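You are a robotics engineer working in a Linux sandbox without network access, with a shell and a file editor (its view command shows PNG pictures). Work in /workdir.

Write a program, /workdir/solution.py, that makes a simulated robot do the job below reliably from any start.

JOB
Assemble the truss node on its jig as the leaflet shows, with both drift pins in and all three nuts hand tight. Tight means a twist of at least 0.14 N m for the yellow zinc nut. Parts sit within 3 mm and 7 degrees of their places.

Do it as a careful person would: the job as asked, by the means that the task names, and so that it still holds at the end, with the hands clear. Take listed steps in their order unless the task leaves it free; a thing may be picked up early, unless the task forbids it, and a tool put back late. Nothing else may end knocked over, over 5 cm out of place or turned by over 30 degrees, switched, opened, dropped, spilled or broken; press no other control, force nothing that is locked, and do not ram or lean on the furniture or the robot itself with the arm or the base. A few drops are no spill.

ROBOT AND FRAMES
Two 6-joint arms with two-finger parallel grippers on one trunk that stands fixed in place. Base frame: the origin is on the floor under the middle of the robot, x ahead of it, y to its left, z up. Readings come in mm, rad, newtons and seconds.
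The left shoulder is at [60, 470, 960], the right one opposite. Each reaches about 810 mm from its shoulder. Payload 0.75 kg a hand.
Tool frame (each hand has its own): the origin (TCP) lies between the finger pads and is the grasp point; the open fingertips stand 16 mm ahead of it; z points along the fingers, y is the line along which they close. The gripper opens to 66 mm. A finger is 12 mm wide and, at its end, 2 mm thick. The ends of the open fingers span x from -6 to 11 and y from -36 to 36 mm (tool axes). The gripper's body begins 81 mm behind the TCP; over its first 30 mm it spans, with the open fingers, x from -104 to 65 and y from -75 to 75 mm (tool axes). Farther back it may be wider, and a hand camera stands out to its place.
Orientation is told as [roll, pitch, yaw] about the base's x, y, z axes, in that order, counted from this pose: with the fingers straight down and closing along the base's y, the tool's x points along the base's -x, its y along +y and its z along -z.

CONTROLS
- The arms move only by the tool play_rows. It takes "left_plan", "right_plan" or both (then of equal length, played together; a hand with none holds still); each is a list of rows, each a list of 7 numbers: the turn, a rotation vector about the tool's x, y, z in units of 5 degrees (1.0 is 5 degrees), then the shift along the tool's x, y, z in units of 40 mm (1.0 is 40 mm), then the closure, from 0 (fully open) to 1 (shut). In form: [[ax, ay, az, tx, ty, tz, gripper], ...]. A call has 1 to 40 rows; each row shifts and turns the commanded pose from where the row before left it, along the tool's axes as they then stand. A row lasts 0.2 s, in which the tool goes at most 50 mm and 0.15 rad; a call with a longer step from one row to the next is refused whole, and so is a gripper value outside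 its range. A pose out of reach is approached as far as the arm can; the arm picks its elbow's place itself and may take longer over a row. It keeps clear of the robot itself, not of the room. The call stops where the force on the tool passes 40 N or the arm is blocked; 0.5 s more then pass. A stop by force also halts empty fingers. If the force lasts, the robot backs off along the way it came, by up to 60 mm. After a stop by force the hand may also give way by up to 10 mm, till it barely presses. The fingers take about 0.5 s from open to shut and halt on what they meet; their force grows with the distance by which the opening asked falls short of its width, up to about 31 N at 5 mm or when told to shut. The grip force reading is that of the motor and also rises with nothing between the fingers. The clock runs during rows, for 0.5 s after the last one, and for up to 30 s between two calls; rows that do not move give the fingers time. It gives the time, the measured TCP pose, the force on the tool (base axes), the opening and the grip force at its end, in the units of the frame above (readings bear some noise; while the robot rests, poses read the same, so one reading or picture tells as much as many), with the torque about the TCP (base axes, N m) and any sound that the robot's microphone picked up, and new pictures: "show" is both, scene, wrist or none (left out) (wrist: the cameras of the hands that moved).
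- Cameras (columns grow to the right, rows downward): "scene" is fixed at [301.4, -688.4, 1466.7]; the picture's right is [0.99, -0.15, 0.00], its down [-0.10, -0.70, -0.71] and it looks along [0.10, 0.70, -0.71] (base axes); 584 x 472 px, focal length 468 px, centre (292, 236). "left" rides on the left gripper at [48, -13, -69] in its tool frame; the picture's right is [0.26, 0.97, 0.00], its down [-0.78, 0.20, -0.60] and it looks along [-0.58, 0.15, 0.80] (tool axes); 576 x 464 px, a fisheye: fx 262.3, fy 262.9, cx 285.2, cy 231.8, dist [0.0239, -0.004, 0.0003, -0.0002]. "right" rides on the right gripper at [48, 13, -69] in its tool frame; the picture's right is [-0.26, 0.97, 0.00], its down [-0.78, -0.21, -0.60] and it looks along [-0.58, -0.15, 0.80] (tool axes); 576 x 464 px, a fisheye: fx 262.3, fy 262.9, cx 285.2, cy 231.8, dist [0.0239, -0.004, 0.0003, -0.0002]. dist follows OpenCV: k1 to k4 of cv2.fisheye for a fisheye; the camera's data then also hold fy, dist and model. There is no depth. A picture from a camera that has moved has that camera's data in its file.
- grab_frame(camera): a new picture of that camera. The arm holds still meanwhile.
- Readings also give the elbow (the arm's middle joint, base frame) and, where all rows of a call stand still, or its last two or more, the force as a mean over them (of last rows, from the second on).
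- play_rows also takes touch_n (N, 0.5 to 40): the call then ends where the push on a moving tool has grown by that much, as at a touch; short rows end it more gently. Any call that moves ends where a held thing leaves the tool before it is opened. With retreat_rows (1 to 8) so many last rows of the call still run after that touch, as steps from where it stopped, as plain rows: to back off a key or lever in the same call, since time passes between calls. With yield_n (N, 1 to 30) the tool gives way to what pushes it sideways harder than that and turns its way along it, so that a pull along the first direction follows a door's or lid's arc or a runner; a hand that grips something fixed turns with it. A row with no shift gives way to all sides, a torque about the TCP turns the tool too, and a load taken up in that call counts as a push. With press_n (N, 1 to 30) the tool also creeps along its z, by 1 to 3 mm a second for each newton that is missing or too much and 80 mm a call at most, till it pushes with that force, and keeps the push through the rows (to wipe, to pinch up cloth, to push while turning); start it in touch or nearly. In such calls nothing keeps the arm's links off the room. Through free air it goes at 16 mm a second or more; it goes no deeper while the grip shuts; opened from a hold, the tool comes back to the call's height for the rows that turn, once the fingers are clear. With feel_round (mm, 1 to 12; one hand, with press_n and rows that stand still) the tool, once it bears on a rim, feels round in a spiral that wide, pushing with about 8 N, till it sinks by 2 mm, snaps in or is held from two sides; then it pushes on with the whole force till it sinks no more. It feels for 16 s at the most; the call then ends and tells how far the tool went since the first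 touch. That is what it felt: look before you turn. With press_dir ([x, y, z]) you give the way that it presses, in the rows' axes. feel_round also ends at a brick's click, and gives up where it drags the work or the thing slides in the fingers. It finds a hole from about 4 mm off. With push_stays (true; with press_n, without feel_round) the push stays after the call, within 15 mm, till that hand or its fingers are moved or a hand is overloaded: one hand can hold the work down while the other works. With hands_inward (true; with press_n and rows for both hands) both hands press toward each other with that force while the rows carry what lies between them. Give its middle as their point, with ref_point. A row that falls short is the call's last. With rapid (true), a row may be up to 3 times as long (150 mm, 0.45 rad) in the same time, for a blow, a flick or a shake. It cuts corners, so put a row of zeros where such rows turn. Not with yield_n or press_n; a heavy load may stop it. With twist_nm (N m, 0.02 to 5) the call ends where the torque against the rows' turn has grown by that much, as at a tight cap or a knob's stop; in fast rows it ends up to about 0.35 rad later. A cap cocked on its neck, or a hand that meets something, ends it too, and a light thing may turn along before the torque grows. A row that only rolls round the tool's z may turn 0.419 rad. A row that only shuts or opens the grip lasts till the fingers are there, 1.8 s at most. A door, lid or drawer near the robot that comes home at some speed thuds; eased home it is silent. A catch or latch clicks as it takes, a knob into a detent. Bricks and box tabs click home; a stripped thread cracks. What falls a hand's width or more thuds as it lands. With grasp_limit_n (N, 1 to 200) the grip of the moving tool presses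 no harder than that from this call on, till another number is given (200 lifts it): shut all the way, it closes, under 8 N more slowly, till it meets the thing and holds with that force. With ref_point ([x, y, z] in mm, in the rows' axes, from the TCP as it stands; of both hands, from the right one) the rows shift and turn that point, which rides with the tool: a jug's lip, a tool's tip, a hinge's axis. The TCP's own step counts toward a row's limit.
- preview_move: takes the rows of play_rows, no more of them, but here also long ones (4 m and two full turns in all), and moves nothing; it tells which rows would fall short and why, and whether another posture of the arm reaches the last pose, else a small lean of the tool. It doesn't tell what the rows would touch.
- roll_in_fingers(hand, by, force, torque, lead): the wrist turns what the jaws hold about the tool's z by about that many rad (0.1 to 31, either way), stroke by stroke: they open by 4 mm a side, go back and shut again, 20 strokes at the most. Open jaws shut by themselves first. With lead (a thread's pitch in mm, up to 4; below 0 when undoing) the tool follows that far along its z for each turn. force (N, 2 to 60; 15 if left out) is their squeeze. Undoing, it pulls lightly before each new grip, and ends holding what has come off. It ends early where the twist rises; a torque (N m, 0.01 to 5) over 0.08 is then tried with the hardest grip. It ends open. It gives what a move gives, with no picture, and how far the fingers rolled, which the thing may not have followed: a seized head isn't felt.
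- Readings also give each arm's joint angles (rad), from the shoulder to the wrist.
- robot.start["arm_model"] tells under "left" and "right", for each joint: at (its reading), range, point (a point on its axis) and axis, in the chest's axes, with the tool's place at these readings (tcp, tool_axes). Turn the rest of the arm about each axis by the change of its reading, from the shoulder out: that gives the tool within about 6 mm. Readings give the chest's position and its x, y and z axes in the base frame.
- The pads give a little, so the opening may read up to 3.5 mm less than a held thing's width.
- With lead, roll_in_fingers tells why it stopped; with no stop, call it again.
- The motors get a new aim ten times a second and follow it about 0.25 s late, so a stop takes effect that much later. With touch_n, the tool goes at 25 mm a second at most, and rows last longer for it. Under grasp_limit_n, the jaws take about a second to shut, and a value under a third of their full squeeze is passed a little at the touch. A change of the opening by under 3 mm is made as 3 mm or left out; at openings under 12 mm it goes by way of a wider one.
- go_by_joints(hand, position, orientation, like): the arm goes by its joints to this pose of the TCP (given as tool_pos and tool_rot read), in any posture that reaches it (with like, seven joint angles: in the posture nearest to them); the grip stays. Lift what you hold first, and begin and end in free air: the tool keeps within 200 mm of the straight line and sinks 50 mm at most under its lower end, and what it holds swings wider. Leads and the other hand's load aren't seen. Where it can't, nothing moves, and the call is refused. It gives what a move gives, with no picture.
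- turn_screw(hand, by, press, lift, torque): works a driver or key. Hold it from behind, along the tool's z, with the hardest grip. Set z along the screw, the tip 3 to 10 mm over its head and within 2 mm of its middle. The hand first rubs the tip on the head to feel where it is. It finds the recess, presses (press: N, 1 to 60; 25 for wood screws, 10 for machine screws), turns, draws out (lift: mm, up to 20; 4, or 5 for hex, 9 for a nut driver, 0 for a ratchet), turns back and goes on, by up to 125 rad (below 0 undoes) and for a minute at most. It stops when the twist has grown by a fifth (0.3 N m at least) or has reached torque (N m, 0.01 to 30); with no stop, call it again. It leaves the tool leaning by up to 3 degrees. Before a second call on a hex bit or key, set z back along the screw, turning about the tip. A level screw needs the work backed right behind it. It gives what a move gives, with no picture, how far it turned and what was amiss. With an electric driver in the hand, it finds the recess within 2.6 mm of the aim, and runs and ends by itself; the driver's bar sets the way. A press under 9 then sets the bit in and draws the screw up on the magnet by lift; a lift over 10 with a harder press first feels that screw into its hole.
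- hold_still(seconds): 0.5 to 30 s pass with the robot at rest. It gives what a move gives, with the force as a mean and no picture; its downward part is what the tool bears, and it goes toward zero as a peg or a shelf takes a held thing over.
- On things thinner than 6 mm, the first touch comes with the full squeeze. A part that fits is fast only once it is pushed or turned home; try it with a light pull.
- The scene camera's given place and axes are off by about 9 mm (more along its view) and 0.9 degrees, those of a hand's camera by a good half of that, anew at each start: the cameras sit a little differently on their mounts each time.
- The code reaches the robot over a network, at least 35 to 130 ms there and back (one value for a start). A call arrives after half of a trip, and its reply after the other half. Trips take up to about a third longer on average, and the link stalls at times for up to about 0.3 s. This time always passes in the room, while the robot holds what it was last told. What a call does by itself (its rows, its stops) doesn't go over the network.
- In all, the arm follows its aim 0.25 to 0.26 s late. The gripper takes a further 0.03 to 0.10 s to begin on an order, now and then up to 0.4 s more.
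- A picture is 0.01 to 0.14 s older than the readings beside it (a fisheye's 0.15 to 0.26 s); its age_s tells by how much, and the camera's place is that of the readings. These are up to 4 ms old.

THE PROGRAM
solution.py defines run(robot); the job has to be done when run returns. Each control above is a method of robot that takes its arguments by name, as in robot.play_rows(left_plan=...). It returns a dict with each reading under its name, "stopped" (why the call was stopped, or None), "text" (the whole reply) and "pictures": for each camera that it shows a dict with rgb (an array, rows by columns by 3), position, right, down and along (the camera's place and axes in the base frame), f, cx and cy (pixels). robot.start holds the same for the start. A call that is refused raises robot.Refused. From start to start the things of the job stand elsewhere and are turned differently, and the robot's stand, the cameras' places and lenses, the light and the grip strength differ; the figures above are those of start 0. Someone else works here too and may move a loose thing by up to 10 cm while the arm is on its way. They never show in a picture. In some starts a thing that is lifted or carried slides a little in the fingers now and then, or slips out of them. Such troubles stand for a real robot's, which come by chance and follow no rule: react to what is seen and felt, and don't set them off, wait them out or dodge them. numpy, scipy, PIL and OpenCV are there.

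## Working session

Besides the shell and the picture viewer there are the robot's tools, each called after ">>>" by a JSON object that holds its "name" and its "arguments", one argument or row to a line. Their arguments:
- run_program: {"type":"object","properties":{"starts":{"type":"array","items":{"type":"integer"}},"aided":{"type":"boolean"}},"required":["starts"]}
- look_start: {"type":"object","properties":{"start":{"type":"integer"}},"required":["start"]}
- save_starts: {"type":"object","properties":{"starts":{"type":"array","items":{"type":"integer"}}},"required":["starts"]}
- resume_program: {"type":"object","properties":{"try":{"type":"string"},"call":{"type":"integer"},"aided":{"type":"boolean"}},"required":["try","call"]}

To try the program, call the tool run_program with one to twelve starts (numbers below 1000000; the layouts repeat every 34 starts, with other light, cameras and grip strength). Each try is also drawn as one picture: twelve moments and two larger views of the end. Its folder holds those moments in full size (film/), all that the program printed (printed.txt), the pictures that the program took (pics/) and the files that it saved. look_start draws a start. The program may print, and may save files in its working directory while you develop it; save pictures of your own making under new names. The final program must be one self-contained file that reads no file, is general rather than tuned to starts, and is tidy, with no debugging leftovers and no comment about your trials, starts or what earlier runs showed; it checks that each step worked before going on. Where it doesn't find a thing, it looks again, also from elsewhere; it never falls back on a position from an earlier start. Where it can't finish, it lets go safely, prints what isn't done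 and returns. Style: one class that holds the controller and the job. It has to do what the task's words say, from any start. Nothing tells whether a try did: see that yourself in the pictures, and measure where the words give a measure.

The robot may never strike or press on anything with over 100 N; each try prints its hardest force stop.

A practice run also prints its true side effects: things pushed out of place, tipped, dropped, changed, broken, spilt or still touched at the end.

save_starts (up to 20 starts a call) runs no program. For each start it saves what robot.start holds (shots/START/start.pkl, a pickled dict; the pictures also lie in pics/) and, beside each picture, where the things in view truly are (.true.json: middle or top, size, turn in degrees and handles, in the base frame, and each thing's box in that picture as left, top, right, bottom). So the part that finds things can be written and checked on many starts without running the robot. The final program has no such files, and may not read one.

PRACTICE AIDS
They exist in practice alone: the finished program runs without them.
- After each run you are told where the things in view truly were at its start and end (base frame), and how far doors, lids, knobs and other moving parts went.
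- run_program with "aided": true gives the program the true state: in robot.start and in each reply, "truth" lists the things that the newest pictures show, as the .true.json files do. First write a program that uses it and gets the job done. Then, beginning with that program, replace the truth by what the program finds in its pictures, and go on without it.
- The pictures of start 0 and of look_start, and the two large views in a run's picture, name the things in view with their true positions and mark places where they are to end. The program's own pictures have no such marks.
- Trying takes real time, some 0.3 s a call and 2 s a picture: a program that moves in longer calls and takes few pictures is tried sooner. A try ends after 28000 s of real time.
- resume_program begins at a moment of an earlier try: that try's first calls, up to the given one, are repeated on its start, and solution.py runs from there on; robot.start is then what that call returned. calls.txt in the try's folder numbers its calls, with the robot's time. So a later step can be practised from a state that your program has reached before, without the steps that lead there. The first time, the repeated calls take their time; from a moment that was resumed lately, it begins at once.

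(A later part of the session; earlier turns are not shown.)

>>> {"name": "run_program", "arguments": {
  "starts": [284,285,286,287,288,289,290,291,292,293,294,295]
}}

```text
start 284: the program ran to its end; ended at 1564 s after 835 calls; force stops 0; side effects: none; picture: runs/050_start284/film.png
truly, at the start (base frame, mm): long flat brace middle [468.0, 324.0, 765.0], turned -95.0 degrees; short flat brace middle [553.0, 317.0, 765.0], turned -95.0 degrees; tube strut middle [699.0, 339.0, 761.0], turned -31.0 degrees; drift pin middle [539.0, -322.0, 792.0], turned -92.0 degrees; drift pin middle [537.0, -402.0, 792.0], turned -92.0 degrees; large washer middle [455.0, -301.0, 759.0], turned -92.0 degrees; large washer middle [453.0, -359.0, 759.0], turned -92.0 degrees; large washer middle [452.0, -417.0, 759.0], turned -92.0 degrees; yellow zinc nut middle [342.0, -45.0, 745.0], turned -164.0 degrees; yellow zinc nut middle [560.0, -71.0, 757.0], turned -136.0 degrees; yellow zinc nut middle [753.0, -416.0, 745.0], turned 143.0 degrees; fixings holder middle [456.0, -359.0, 760.0], turned -92.0 degrees; brace rest middle [553.0, 317.0, 750.0], turned -95.0 degrees
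truly, at the end (base frame, mm): long flat brace middle [524.0, 93.0, 780.0], turned -135.0 degrees; short flat brace middle [513.0, -122.0, 780.0], turned 134.0 degrees; tube strut middle [546.0, -21.0, 780.0], turned -90.0 degrees; drift pin middle [570.0, 139.0, 795.0], turned 179.0 degrees; drift pin middle [548.0, -158.0, 795.0], turned -68.0 degrees; large washer middle [486.0, -20.0, 785.0], turned -113.0 degrees; large washer middle [478.0, 48.0, 785.0], turned -113.0 degrees; large washer middle [478.0, -87.0, 785.0], turned -112.0 degrees; yellow zinc nut middle [485.0, -20.0, 792.0], turned -147.0 degrees; yellow zinc nut middle [477.0, 47.0, 792.0], turned -153.0 degrees; yellow zinc nut middle [808.0, -386.0, 745.0], turned 143.0 degrees; fixings holder middle [456.0, -359.0, 760.0], turned -92.0 degrees; brace rest middle [553.0, 317.0, 750.0], turned -95.0 degrees
twist 0.3
twist 0.34
the nut isn't where it was
no grip was found on the nut
no grip was found on the nut
no grip was found on the nut
no grip was found on the nut
no grip was found on the nut
no grip was found on the nut
no grip was found on the nut
no grip was found on the nut
no grip was found on the nut
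no grip was found on the nut
no grip was found on the nut
no grip was found on the nut
no grip was found on the nut
no grip was found on the nut
no grip was found on the nut
no grip was found on the nut
no grip was found on the nut
no grip was found on the nut
no grip was found on the nut
no grip was found on the nut
no grip was found on the nut
no grip was found on the nut
no grip was found on the nut
no grip was found on the nut
Not done: right nut

start 285: the program ran to its end; ended at 1460 s after 635 calls; force stops 0; side effects: none; picture: runs/050_start285/film.png
truly, at the start (base frame, mm): long flat brace middle [328.0, 421.0, 765.0], turned -100.0 degrees; short flat brace middle [412.0, 406.0, 765.0], turned -100.0 degrees; tube strut middle [596.0, 442.0, 759.0], turned 55.0 degrees; drift pin middle [559.0, -185.0, 792.0], turned -91.0 degrees; drift pin middle [557.0, -265.0, 792.0], turned -91.0 degrees; large washer middle [475.0, -165.0, 759.0], turned -91.0 degrees; large washer middle [473.0, -223.0, 759.0], turned -91.0 degrees; large washer middle [472.0, -281.0, 759.0], turned -91.0 degrees; yellow zinc nut middle [606.0, -396.0, 745.0], turned -108.0 degrees; yellow zinc nut middle [347.0, -380.0, 745.0], turned 151.0 degrees; yellow zinc nut middle [291.0, -269.0, 745.0], turned -148.0 degrees; fixings holder middle [476.0, -223.0, 760.0], turned -91.0 degrees; brace rest middle [412.0, 406.0, 750.0], turned -100.0 degrees
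truly, at the end (base frame, mm): long flat brace middle [473.0, 193.0, 780.0], turned 45.0 degrees; short flat brace middle [463.0, -23.0, 780.0], turned -45.0 degrees; tube strut middle [495.0, 80.0, 780.0], turned -90.0 degrees; drift pin middle [520.0, 238.0, 795.0], turned 178.0 degrees; drift pin middle [498.0, -58.0, 795.0], turned -74.0 degrees; large washer middle [435.0, 81.0, 785.0], turned -98.0 degrees; large washer middle [428.0, 147.0, 785.0], turned -83.0 degrees; large washer middle [428.0, 13.0, 785.0], turned -113.0 degrees; yellow zinc nut middle [427.0, 13.0, 792.0], turned -21.0 degrees; yellow zinc nut middle [435.0, 80.0, 792.0], turned -67.0 degrees; yellow zinc nut middle [427.0, 147.0, 792.0], turned -110.0 degrees; brace rest middle [412.0, 406.0, 750.0], turned -100.0 degrees; fixings holder middle [476.0, -223.0, 760.0], turned -91.0 degrees
twist 0.27
twist 0.32
twist 0.26
The truss node is assembled.

start 286: the program ran to its end; ended at 1557 s after 718 calls; force stops 0; side effects: none; picture: runs/050_start286/film.png
truly, at the start (base frame, mm): long flat brace middle [402.0, 428.0, 765.0], turned -83.0 degrees; short flat brace middle [486.0, 439.0, 765.0], turned -83.0 degrees; tube strut middle [614.0, 482.0, 764.0], turned -105.0 degrees; drift pin middle [616.0, -214.0, 792.0], turned -80.0 degrees; drift pin middle [629.0, -293.0, 792.0], turned -80.0 degrees; large washer middle [529.0, -211.0, 759.0], turned -80.0 degrees; large washer middle [539.0, -268.0, 759.0], turned -80.0 degrees; large washer middle [549.0, -325.0, 759.0], turned -80.0 degrees; yellow zinc nut middle [497.0, -38.0, 757.0], turned 7.0 degrees; yellow zinc nut middle [326.0, -120.0, 745.0], turned -83.0 degrees; yellow zinc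 nut middle [339.0, -44.0, 745.0], turned -10.0 degrees
truly, at the end (base frame, mm): long flat brace middle [523.0, 194.0, 780.0], turned 44.0 degrees; short flat brace middle [513.0, -23.0, 780.0], turned -45.0 degrees; tube strut middle [544.0, 80.0, 780.0], turned -90.0 degrees; drift pin middle [569.0, 239.0, 795.0], turned -102.0 degrees; drift pin middle [548.0, -58.0, 794.0], turned -58.0 degrees; large washer middle [486.0, 80.0, 785.0], turned -85.0 degrees; large washer middle [478.0, 147.0, 785.0], turned 155.0 degrees; large washer middle [478.0, 14.0, 785.0], turned -115.0 degrees; yellow zinc nut middle [485.0, 80.0, 792.0], turned 30.0 degrees; yellow zinc nut middle [477.0, 13.0, 792.0], turned -134.0 degrees; yellow zinc nut middle [477.0, 147.0, 792.0], turned -15.0 degrees; brace rest middle [486.0, 439.0, 750.0], turned -83.0 degrees; fixings holder middle [541.0, -268.0, 760.0], turned -80.0 degrees
the middle washer didn't go on
twist 0.44
twist 0.45
twist 0.42
The truss node is assembled.

start 287: the program ran to its end; ended at 1618 s after 782 calls; force stops 0; side effects: none; picture: runs/050_start287/film.png
truly, at the start (base frame, mm): long flat brace middle [471.0, 292.0, 765.0], turned -80.0 degrees; short flat brace middle [555.0, 307.0, 765.0], turned -80.0 degrees; tube strut middle [708.0, 439.0, 757.0], turned 28.0 degrees; drift pin middle [595.0, -355.0, 792.0], turned -90.0 degrees; drift pin middle [595.0, -435.0, 792.0], turned -90.0 degrees; large washer middle [510.0, -337.0, 759.0], turned -90.0 degrees; large washer middle [510.0, -395.0, 759.0], turned -90.0 degrees; large washer middle [510.0, -453.0, 759.0], turned -90.0 degrees; yellow zinc nut middle [553.0, -148.0, 757.0], turned 145.0 degrees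; yellow zinc nut middle [532.0, -536.0, 745.0], turned -14.0 degrees; yellow zinc nut middle [332.0, -269.0, 745.0], turned 105.0 degrees; fixings holder middle [513.0, -395.0, 760.0], turned -90.0 degrees
truly, at the end (base frame, mm): long flat brace middle [524.0, 43.0, 780.0], turned -135.0 degrees; short flat brace middle [513.0, -172.0, 780.0], turned 135.0 degrees; tube strut middle [546.0, -69.0, 780.0], turned 90.0 degrees; drift pin middle [570.0, 90.0, 795.0], turned 42.0 degrees; drift pin middle [549.0, -208.0, 795.0], turned -56.0 degrees; large washer middle [486.0, -70.0, 785.0], turned -113.0 degrees; large washer middle [478.0, -2.0, 785.0], turned -116.0 degrees; large washer middle [477.0, -137.0, 785.0], turned 11.0 degrees; yellow zinc nut middle [477.0, -137.0, 792.0], turned 135.0 degrees; yellow zinc nut middle [477.0, -3.0, 792.0], turned 23.0 degrees; yellow zinc nut middle [485.0, -70.0, 792.0], turned 90.0 degrees; fixings holder middle [512.0, -395.0, 760.0], turned -90.0 degrees; brace rest middle [555.0, 307.0, 750.0], turned -80.0 degrees
twist 0.36
the nut isn't where it was
twist 0.37
twist 0.44
The truss node is assembled.

start 288: the program ran to its end; ended at 1540 s after 710 calls; force stops 0; side effects: none; picture: runs/050_start288/film.png
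truly, at the start (base frame, mm): long flat brace middle [334.0, 379.0, 765.0], turned -77.0 degrees; short flat brace middle [417.0, 398.0, 765.0], turned -77.0 degrees; tube strut middle [578.0, 374.0, 757.0], turned -23.0 degrees; drift pin middle [586.0, -196.0, 792.0], turned -96.0 degrees; drift pin middle [578.0, -275.0, 792.0], turned -96.0 degrees; large washer middle [504.0, -169.0, 759.0], turned -96.0 degrees; large washer middle [498.0, -226.0, 759.0], turned -96.0 degrees; large washer middle [491.0, -284.0, 759.0], turned -96.0 degrees; yellow zinc nut middle [619.0, 130.0, 745.0], turned -170.0 degrees; yellow zinc nut middle [545.0, 8.0, 757.0], turned 169.0 degrees; yellow zinc nut middle [330.0, -248.0, 745.0], turned 113.0 degrees; brace rest middle [417.0, 398.0, 750.0], turned -77.0 degrees; fixings holder middle [500.0, -227.0, 760.0], turned -96.0 degrees
truly, at the end (base frame, mm): long flat brace middle [473.0, 193.0, 780.0], turned 44.0 degrees; short flat brace middle [463.0, -23.0, 780.0], turned -45.0 degrees; tube strut middle [496.0, 79.0, 780.0], turned -90.0 degrees; drift pin middle [519.0, 239.0, 795.0], turned 160.0 degrees; drift pin middle [499.0, -58.0, 795.0], turned -74.0 degrees; large washer middle [435.0, 81.0, 785.0], turned -82.0 degrees; large washer middle [428.0, 147.0, 785.0], turned -69.0 degrees; large washer middle [428.0, 13.0, 785.0], turned -104.0 degrees; yellow zinc nut middle [427.0, 147.0, 792.0], turned 127.0 degrees; yellow zinc nut middle [435.0, 80.0, 792.0], turned 113.0 degrees; yellow zinc nut middle [427.0, 13.0, 792.0], turned -142.0 degrees; brace rest middle [417.0, 398.0, 750.0], turned -77.0 degrees; fixings holder middle [500.0, -227.0, 760.0], turned -96.0 degrees
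twist 0.34
twist 0.41
twist 0.32
The truss node is assembled.

start 289: the program ran to its end; ended at 1625 s after 766 calls; force stops 0; side effects: none; picture: runs/050_start289/film.png
truly, at the start (base frame, mm): long flat brace middle [351.0, 312.0, 765.0], turned -80.0 degrees; short flat brace middle [435.0, 326.0, 765.0], turned -80.0 degrees; tube strut middle [688.0, 411.0, 757.0], turned 173.0 degrees; drift pin middle [615.0, -324.0, 792.0], turned -109.0 degrees; drift pin middle [589.0, -399.0, 792.0], turned -109.0 degrees; large washer middle [540.0, -279.0, 759.0], turned -109.0 degrees; large washer middle [522.0, -334.0, 759.0], turned -109.0 degrees; large washer middle [503.0, -389.0, 759.0], turned -109.0 degrees; yellow zinc nut middle [607.0, -76.0, 745.0], turned -142.0 degrees; yellow zinc nut middle [300.0, -385.0, 745.0], turned 64.0 degrees; yellow zinc nut middle [353.0, -253.0, 745.0], turned 55.0 degrees; fixings holder middle [524.0, -335.0, 760.0], turned -109.0 degrees; brace rest middle [435.0, 326.0, 750.0], turned -80.0 degrees
truly, at the end (base frame, mm): long flat brace middle [473.0, 93.0, 780.0], turned 46.0 degrees; short flat brace middle [463.0, -122.0, 780.0], turned 135.0 degrees; tube strut middle [495.0, -19.0, 780.0], turned -90.0 degrees; drift pin middle [519.0, 139.0, 794.0], turned -11.0 degrees; drift pin middle [499.0, -158.0, 795.0], turned -72.0 degrees; large washer middle [436.0, -20.0, 785.0], turned -103.0 degrees; large washer middle [428.0, -87.0, 785.0], turned 174.0 degrees; large washer middle [427.0, 48.0, 785.0], turned -98.0 degrees; yellow zinc nut middle [427.0, 47.0, 792.0], turned -85.0 degrees; yellow zinc nut middle [427.0, -87.0, 792.0], turned 57.0 degrees; yellow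 zinc nut middle [435.0, -20.0, 792.0], turned 71.0 degrees; brace rest middle [435.0, 326.0, 750.0], turned -80.0 degrees; fixings holder middle [524.0, -335.0, 760.0], turned -109.0 degrees
the right arm was stopped in row 15 (right hand): the held thing left the tool; the commanded pose is now the measured one
the left drift pin didn't go on
the right arm was stopped in row 14 (right hand): the held thing left the tool; the commanded pose is now the measured one
dragged washer
dragged washer
dragged washer
twist 0.37
twist 0.44
twist 0.41
The truss node is assembled.

start 290: the program ran to its end; ended at 1951 s after 1006 calls; force stops 0; side effects: none; picture: runs/050_start290/film.png
truly, at the start (base frame, mm): long flat brace middle [366.0, 480.0, 765.0], turned -92.0 degrees; short flat brace middle [451.0, 478.0, 765.0], turned -92.0 degrees; tube strut middle [636.0, 305.0, 757.0], turned 171.0 degrees; drift pin middle [530.0, -180.0, 792.0], turned -82.0 degrees; drift pin middle [542.0, -259.0, 792.0], turned -82.0 degrees; large washer middle [444.0, -175.0, 759.0], turned -82.0 degrees; large washer middle [452.0, -232.0, 759.0], turned -82.0 degrees; large washer middle [461.0, -290.0, 759.0], turned -82.0 degrees; yellow zinc nut middle [394.0, -97.0, 745.0], turned -145.0 degrees; yellow zinc nut middle [690.0, -220.0, 745.0], turned 102.0 degrees; yellow zinc nut middle [304.0, -79.0, 745.0], turned 153.0 degrees; brace rest middle [451.0, 478.0, 750.0], turned -92.0 degrees; truss node leaflet middle [806.0, 171.0, 873.0], turned -94.0 degrees
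truly, at the end (base frame, mm): long flat brace middle [474.0, 244.0, 780.0], turned -135.0 degrees; short flat brace middle [463.0, 27.0, 780.0], turned 135.0 degrees; tube strut middle [496.0, 129.0, 780.0], turned -90.0 degrees; drift pin middle [519.0, 289.0, 795.0], turned -61.0 degrees; drift pin middle [498.0, -8.0, 795.0], turned -53.0 degrees; large washer middle [435.0, 129.0, 785.0], turned -69.0 degrees; large washer middle [428.0, 197.0, 785.0], turned -160.0 degrees; large washer middle [428.0, 63.0, 785.0], turned -99.0 degrees; yellow zinc nut middle [427.0, 197.0, 792.0], turned -94.0 degrees; yellow zinc nut middle [690.0, -220.0, 745.0], turned 102.0 degrees; yellow zinc nut middle [435.0, 130.0, 792.0], turned 171.0 degrees; brace rest middle [451.0, 478.0, 750.0], turned -92.0 degrees; fixings holder middle [455.0, -232.0, 760.0], turned -82.0 degrees
twist 0.41
twist 0.43
no grip was found on the nut
no grip was found on the nut
no way was found to handle the nut
no grip was found on the nut
no way was found to handle the nut
no grip was found on the nut
no grip was found on the nut
no grip was found on the nut
no way was found to handle the nut
no grip was found on the nut
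no way was found to handle the nut
no grip was found on the nut
no grip was found on the nut
no grip was found on the nut
no way was found to handle the nut
no grip was found on the nut
no grip was found on the nut
no grip was found on the nut
Not done: right nut

start 291: the program ran to its end; ended at 1472 s after 682 calls; force stops 0; side effects: none; picture: runs/050_start291/film.png
truly, at the start (base frame, mm): long flat brace middle [338.0, 449.0, 765.0], turned -102.0 degrees; short flat brace middle [421.0, 431.0, 765.0], turned -102.0 degrees; tube strut middle [678.0, 392.0, 757.0], turned -136.0 degrees; drift pin middle [534.0, -231.0, 792.0], turned -95.0 degrees; drift pin middle [527.0, -311.0, 792.0], turned -95.0 degrees; large washer middle [450.0, -206.0, 759.0], turned -95.0 degrees; large washer middle [446.0, -264.0, 759.0], turned -95.0 degrees; large washer middle [441.0, -321.0, 759.0], turned -95.0 degrees; yellow zinc nut middle [402.0, -114.0, 757.0], turned 150.0 degrees; yellow zinc nut middle [405.0, -200.0, 755.0], turned -14.0 degrees; yellow zinc nut middle [488.0, -99.0, 757.0], turned 169.0 degrees; fixings holder middle [448.0, -264.0, 760.0], turned -95.0 degrees; brace rest middle [421.0, 431.0, 750.0], turned -102.0 degrees
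truly, at the end (base frame, mm): long flat brace middle [473.0, 193.0, 780.0], turned -135.0 degrees; short flat brace middle [463.0, -22.0, 780.0], turned 135.0 degrees; tube strut middle [496.0, 79.0, 780.0], turned -90.0 degrees; drift pin middle [519.0, 239.0, 794.0], turned -153.0 degrees; drift pin middle [498.0, -58.0, 794.0], turned -79.0 degrees; large washer middle [436.0, 80.0, 785.0], turned -96.0 degrees; large washer middle [427.0, 146.0, 785.0], turned -72.0 degrees; large washer middle [427.0, 14.0, 785.0], turned 126.0 degrees; yellow zinc nut middle [427.0, 147.0, 792.0], turned -127.0 degrees; yellow zinc nut middle [427.0, 13.0, 792.0], turned -16.0 degrees; yellow zinc nut middle [435.0, 80.0, 792.0], turned 169.0 degrees; brace rest middle [422.0, 431.0, 750.0], turned -102.0 degrees; fixings holder middle [448.0, -264.0, 760.0], turned -95.0 degrees
the tube strut didn't go on
the right arm was stopped in row 20 (right hand): the held thing left the tool; the commanded pose is now the measured one
twist 0.46
twist 0.51
the nut isn't where it was
twist 0.5
The truss node is assembled.

start 292: the program ran to its end; ended at 1442 s after 657 calls; force stops 0; side effects: none; picture: runs/050_start292/film.png
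truly, at the start (base frame, mm): long flat brace middle [327.0, 325.0, 765.0], turned -92.0 degrees; short flat brace middle [411.0, 322.0, 765.0], turned -92.0 degrees; tube strut middle [743.0, 314.0, 757.0], turned 106.0 degrees; drift pin middle [569.0, -337.0, 792.0], turned -97.0 degrees; drift pin middle [560.0, -416.0, 792.0], turned -97.0 degrees; large washer middle [487.0, -309.0, 759.0], turned -97.0 degrees; large washer middle [480.0, -367.0, 759.0], turned -97.0 degrees; large washer middle [474.0, -424.0, 759.0], turned -97.0 degrees; yellow zinc nut middle [618.0, -179.0, 745.0], turned 59.0 degrees; yellow zinc nut middle [496.0, -229.0, 745.0], turned 179.0 degrees; yellow zinc nut middle [370.0, -408.0, 755.0], turned 47.0 degrees; fixings holder middle [483.0, -367.0, 760.0], turned -97.0 degrees; brace rest middle [411.0, 322.0, 750.0], turned -92.0 degrees
truly, at the end (base frame, mm): long flat brace middle [473.0, 94.0, 780.0], turned 45.0 degrees; short flat brace middle [463.0, -123.0, 780.0], turned 135.0 degrees; tube strut middle [496.0, -19.0, 780.0], turned -90.0 degrees; drift pin middle [520.0, 140.0, 795.0], turned 31.0 degrees; drift pin middle [498.0, -158.0, 795.0], turned -74.0 degrees; large washer middle [436.0, -20.0, 785.0], turned -115.0 degrees; large washer middle [427.0, -87.0, 785.0], turned -5.0 degrees; large washer middle [428.0, 48.0, 785.0], turned 112.0 degrees; yellow zinc nut middle [427.0, 47.0, 792.0], turned 87.0 degrees; yellow zinc nut middle [435.0, -20.0, 792.0], turned -134.0 degrees; yellow zinc nut middle [427.0, -87.0, 792.0], turned 96.0 degrees; brace rest middle [411.0, 322.0, 750.0], turned -92.0 degrees; fixings holder middle [483.0, -367.0, 760.0], turned -97.0 degrees
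the right arm was stopped in row 19 (right hand): the held thing left the tool; the commanded pose is now the measured one
twist 0.26
twist 0.41
twist 0.44
The truss node is assembled.

start 293: the program ran to its end; ended at 1449 s after 703 calls; force stops 0; side effects: none; picture: runs/050_start293/film.png
truly, at the start (base frame, mm): long flat brace middle [415.0, 357.0, 765.0], turned -81.0 degrees; short flat brace middle [499.0, 370.0, 765.0], turned -81.0 degrees; tube strut middle [666.0, 468.0, 759.0], turned 120.0 degrees; drift pin middle [579.0, -213.0, 792.0], turned -80.0 degrees; drift pin middle [593.0, -292.0, 792.0], turned -80.0 degrees; large washer middle [492.0, -211.0, 759.0], turned -80.0 degrees; large washer middle [503.0, -268.0, 759.0], turned -80.0 degrees; large washer middle [513.0, -325.0, 759.0], turned -80.0 degrees; yellow zinc nut middle [394.0, -402.0, 745.0], turned -106.0 degrees; yellow zinc nut middle [288.0, -108.0, 745.0], turned 50.0 degrees; yellow zinc nut middle [443.0, -271.0, 755.0], turned 62.0 degrees; fixings holder middle [505.0, -268.0, 760.0], turned -80.0 degrees
truly, at the end (base frame, mm): long flat brace middle [473.0, 143.0, 780.0], turned 46.0 degrees; short flat brace middle [463.0, -73.0, 780.0], turned -45.0 degrees; tube strut middle [495.0, 29.0, 780.0], turned -90.0 degrees; drift pin middle [519.0, 189.0, 794.0], turned 168.0 degrees; drift pin middle [498.0, -108.0, 795.0], turned -58.0 degrees; large washer middle [435.0, 31.0, 785.0], turned -114.0 degrees; large washer middle [428.0, 98.0, 785.0], turned -128.0 degrees; large washer middle [428.0, -37.0, 785.0], turned -103.0 degrees; yellow zinc nut middle [427.0, -37.0, 792.0], turned -85.0 degrees; yellow zinc nut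 middle [435.0, 30.0, 792.0], turned 125.0 degrees; yellow zinc nut middle [427.0, 97.0, 792.0], turned 174.0 degrees; brace rest middle [499.0, 370.0, 750.0], turned -81.0 degrees; fixings holder middle [505.0, -268.0, 760.0], turned -80.0 degrees
the left arm was stopped in row 7 (left hand): the held thing left the tool; the commanded pose is now the measured one
the left washer didn't go on
twist 0.05
twist 0.5
twist 0.03
twist 0.51
twist 0.03
twist 0.48
The truss node is assembled.

start 294: the program ran to its end; ended at 1617 s after 739 calls; force stops 0; side effects: none; picture: runs/050_start294/film.png
truly, at the start (base frame, mm): long flat brace middle [534.0, 371.0, 765.0], turned -88.0 degrees; short flat brace middle [619.0, 373.0, 765.0], turned -88.0 degrees; tube strut middle [713.0, 459.0, 765.0], turned -24.0 degrees; drift pin middle [573.0, -268.0, 792.0], turned -74.0 degrees; drift pin middle [596.0, -345.0, 792.0], turned -74.0 degrees; large washer middle [486.0, -275.0, 759.0], turned -74.0 degrees; large washer middle [503.0, -331.0, 759.0], turned -74.0 degrees; large washer middle [519.0, -386.0, 759.0], turned -74.0 degrees; yellow zinc nut middle [575.0, -144.0, 757.0], turned 166.0 degrees; yellow zinc nut middle [726.0, -386.0, 745.0], turned 150.0 degrees; yellow zinc nut middle [346.0, -159.0, 745.0], turned -148.0 degrees; brace rest middle [619.0, 373.0, 750.0], turned -88.0 degrees; truss node leaflet middle [761.0, 30.0, 873.0], turned -90.0 degrees
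truly, at the end (base frame, mm): long flat brace middle [523.0, 143.0, 780.0], turned -134.0 degrees; short flat brace middle [513.0, -72.0, 780.0], turned -45.0 degrees; tube strut middle [546.0, 29.0, 780.0], turned -90.0 degrees; drift pin middle [569.0, 189.0, 794.0], turned -122.0 degrees; drift pin middle [549.0, -107.0, 795.0], turned -64.0 degrees; large washer middle [485.0, 31.0, 785.0], turned -85.0 degrees; large washer middle [477.0, 98.0, 785.0], turned -72.0 degrees; large washer middle [478.0, -37.0, 785.0], turned 21.0 degrees; yellow zinc nut middle [485.0, 30.0, 792.0], turned -94.0 degrees; yellow zinc nut middle [477.0, -37.0, 792.0], turned -164.0 degrees; yellow zinc nut middle [477.0, 97.0, 792.0], turned -166.0 degrees; fixings holder middle [505.0, -330.0, 760.0], turned -74.0 degrees; brace rest middle [619.0, 373.0, 750.0], turned -88.0 degrees
twist 0.42
twist 0.46
twist 0.36
The truss node is assembled.

start 295: the program ran to its end; ended at 1301 s after 589 calls; force stops 0; side effects: none; picture: runs/050_start295/film.png
truly, at the start (base frame, mm): long flat brace middle [324.0, 335.0, 765.0], turned -73.0 degrees; short flat brace middle [405.0, 360.0, 765.0], turned -73.0 degrees; tube strut middle [548.0, 324.0, 765.0], turned -51.0 degrees; drift pin middle [557.0, -258.0, 792.0], turned -83.0 degrees; drift pin middle [567.0, -337.0, 792.0], turned -83.0 degrees; large washer middle [470.0, -251.0, 759.0], turned -83.0 degrees; large washer middle [477.0, -308.0, 759.0], turned -83.0 degrees; large washer middle [485.0, -366.0, 759.0], turned -83.0 degrees; yellow zinc nut middle [578.0, -125.0, 745.0], turned -104.0 degrees; yellow zinc nut middle [328.0, -355.0, 745.0], turned -33.0 degrees; yellow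 zinc nut middle [300.0, -273.0, 745.0], turned 29.0 degrees; fixings holder middle [480.0, -308.0, 760.0], turned -83.0 degrees; brace rest middle [405.0, 360.0, 750.0], turned -73.0 degrees
truly, at the end (base frame, mm): long flat brace middle [423.0, 144.0, 780.0], turned 44.0 degrees; short flat brace middle [413.0, -73.0, 780.0], turned -45.0 degrees; tube strut middle [446.0, 29.0, 780.0], turned -90.0 degrees; drift pin middle [469.0, 189.0, 795.0], turned -177.0 degrees; drift pin middle [449.0, -108.0, 795.0], turned -57.0 degrees; large washer middle [385.0, 31.0, 785.0], turned -100.0 degrees; large washer middle [377.0, 98.0, 785.0], turned -99.0 degrees; large washer middle [378.0, -37.0, 785.0], turned -98.0 degrees; yellow zinc nut middle [385.0, 30.0, 792.0], turned -67.0 degrees; yellow zinc nut middle [377.0, -37.0, 792.0], turned -103.0 degrees; yellow zinc nut middle [377.0, 97.0, 792.0], turned -12.0 degrees; brace rest middle [405.0, 360.0, 750.0], turned -73.0 degrees; fixings holder middle [480.0, -308.0, 760.0], turned -83.0 degrees
twist 0.34
twist 0.39
the right arm was stopped in row 12 (right hand): the held thing left the tool; the commanded pose is now the measured one
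twist 0.35
The truss node is assembled.
```

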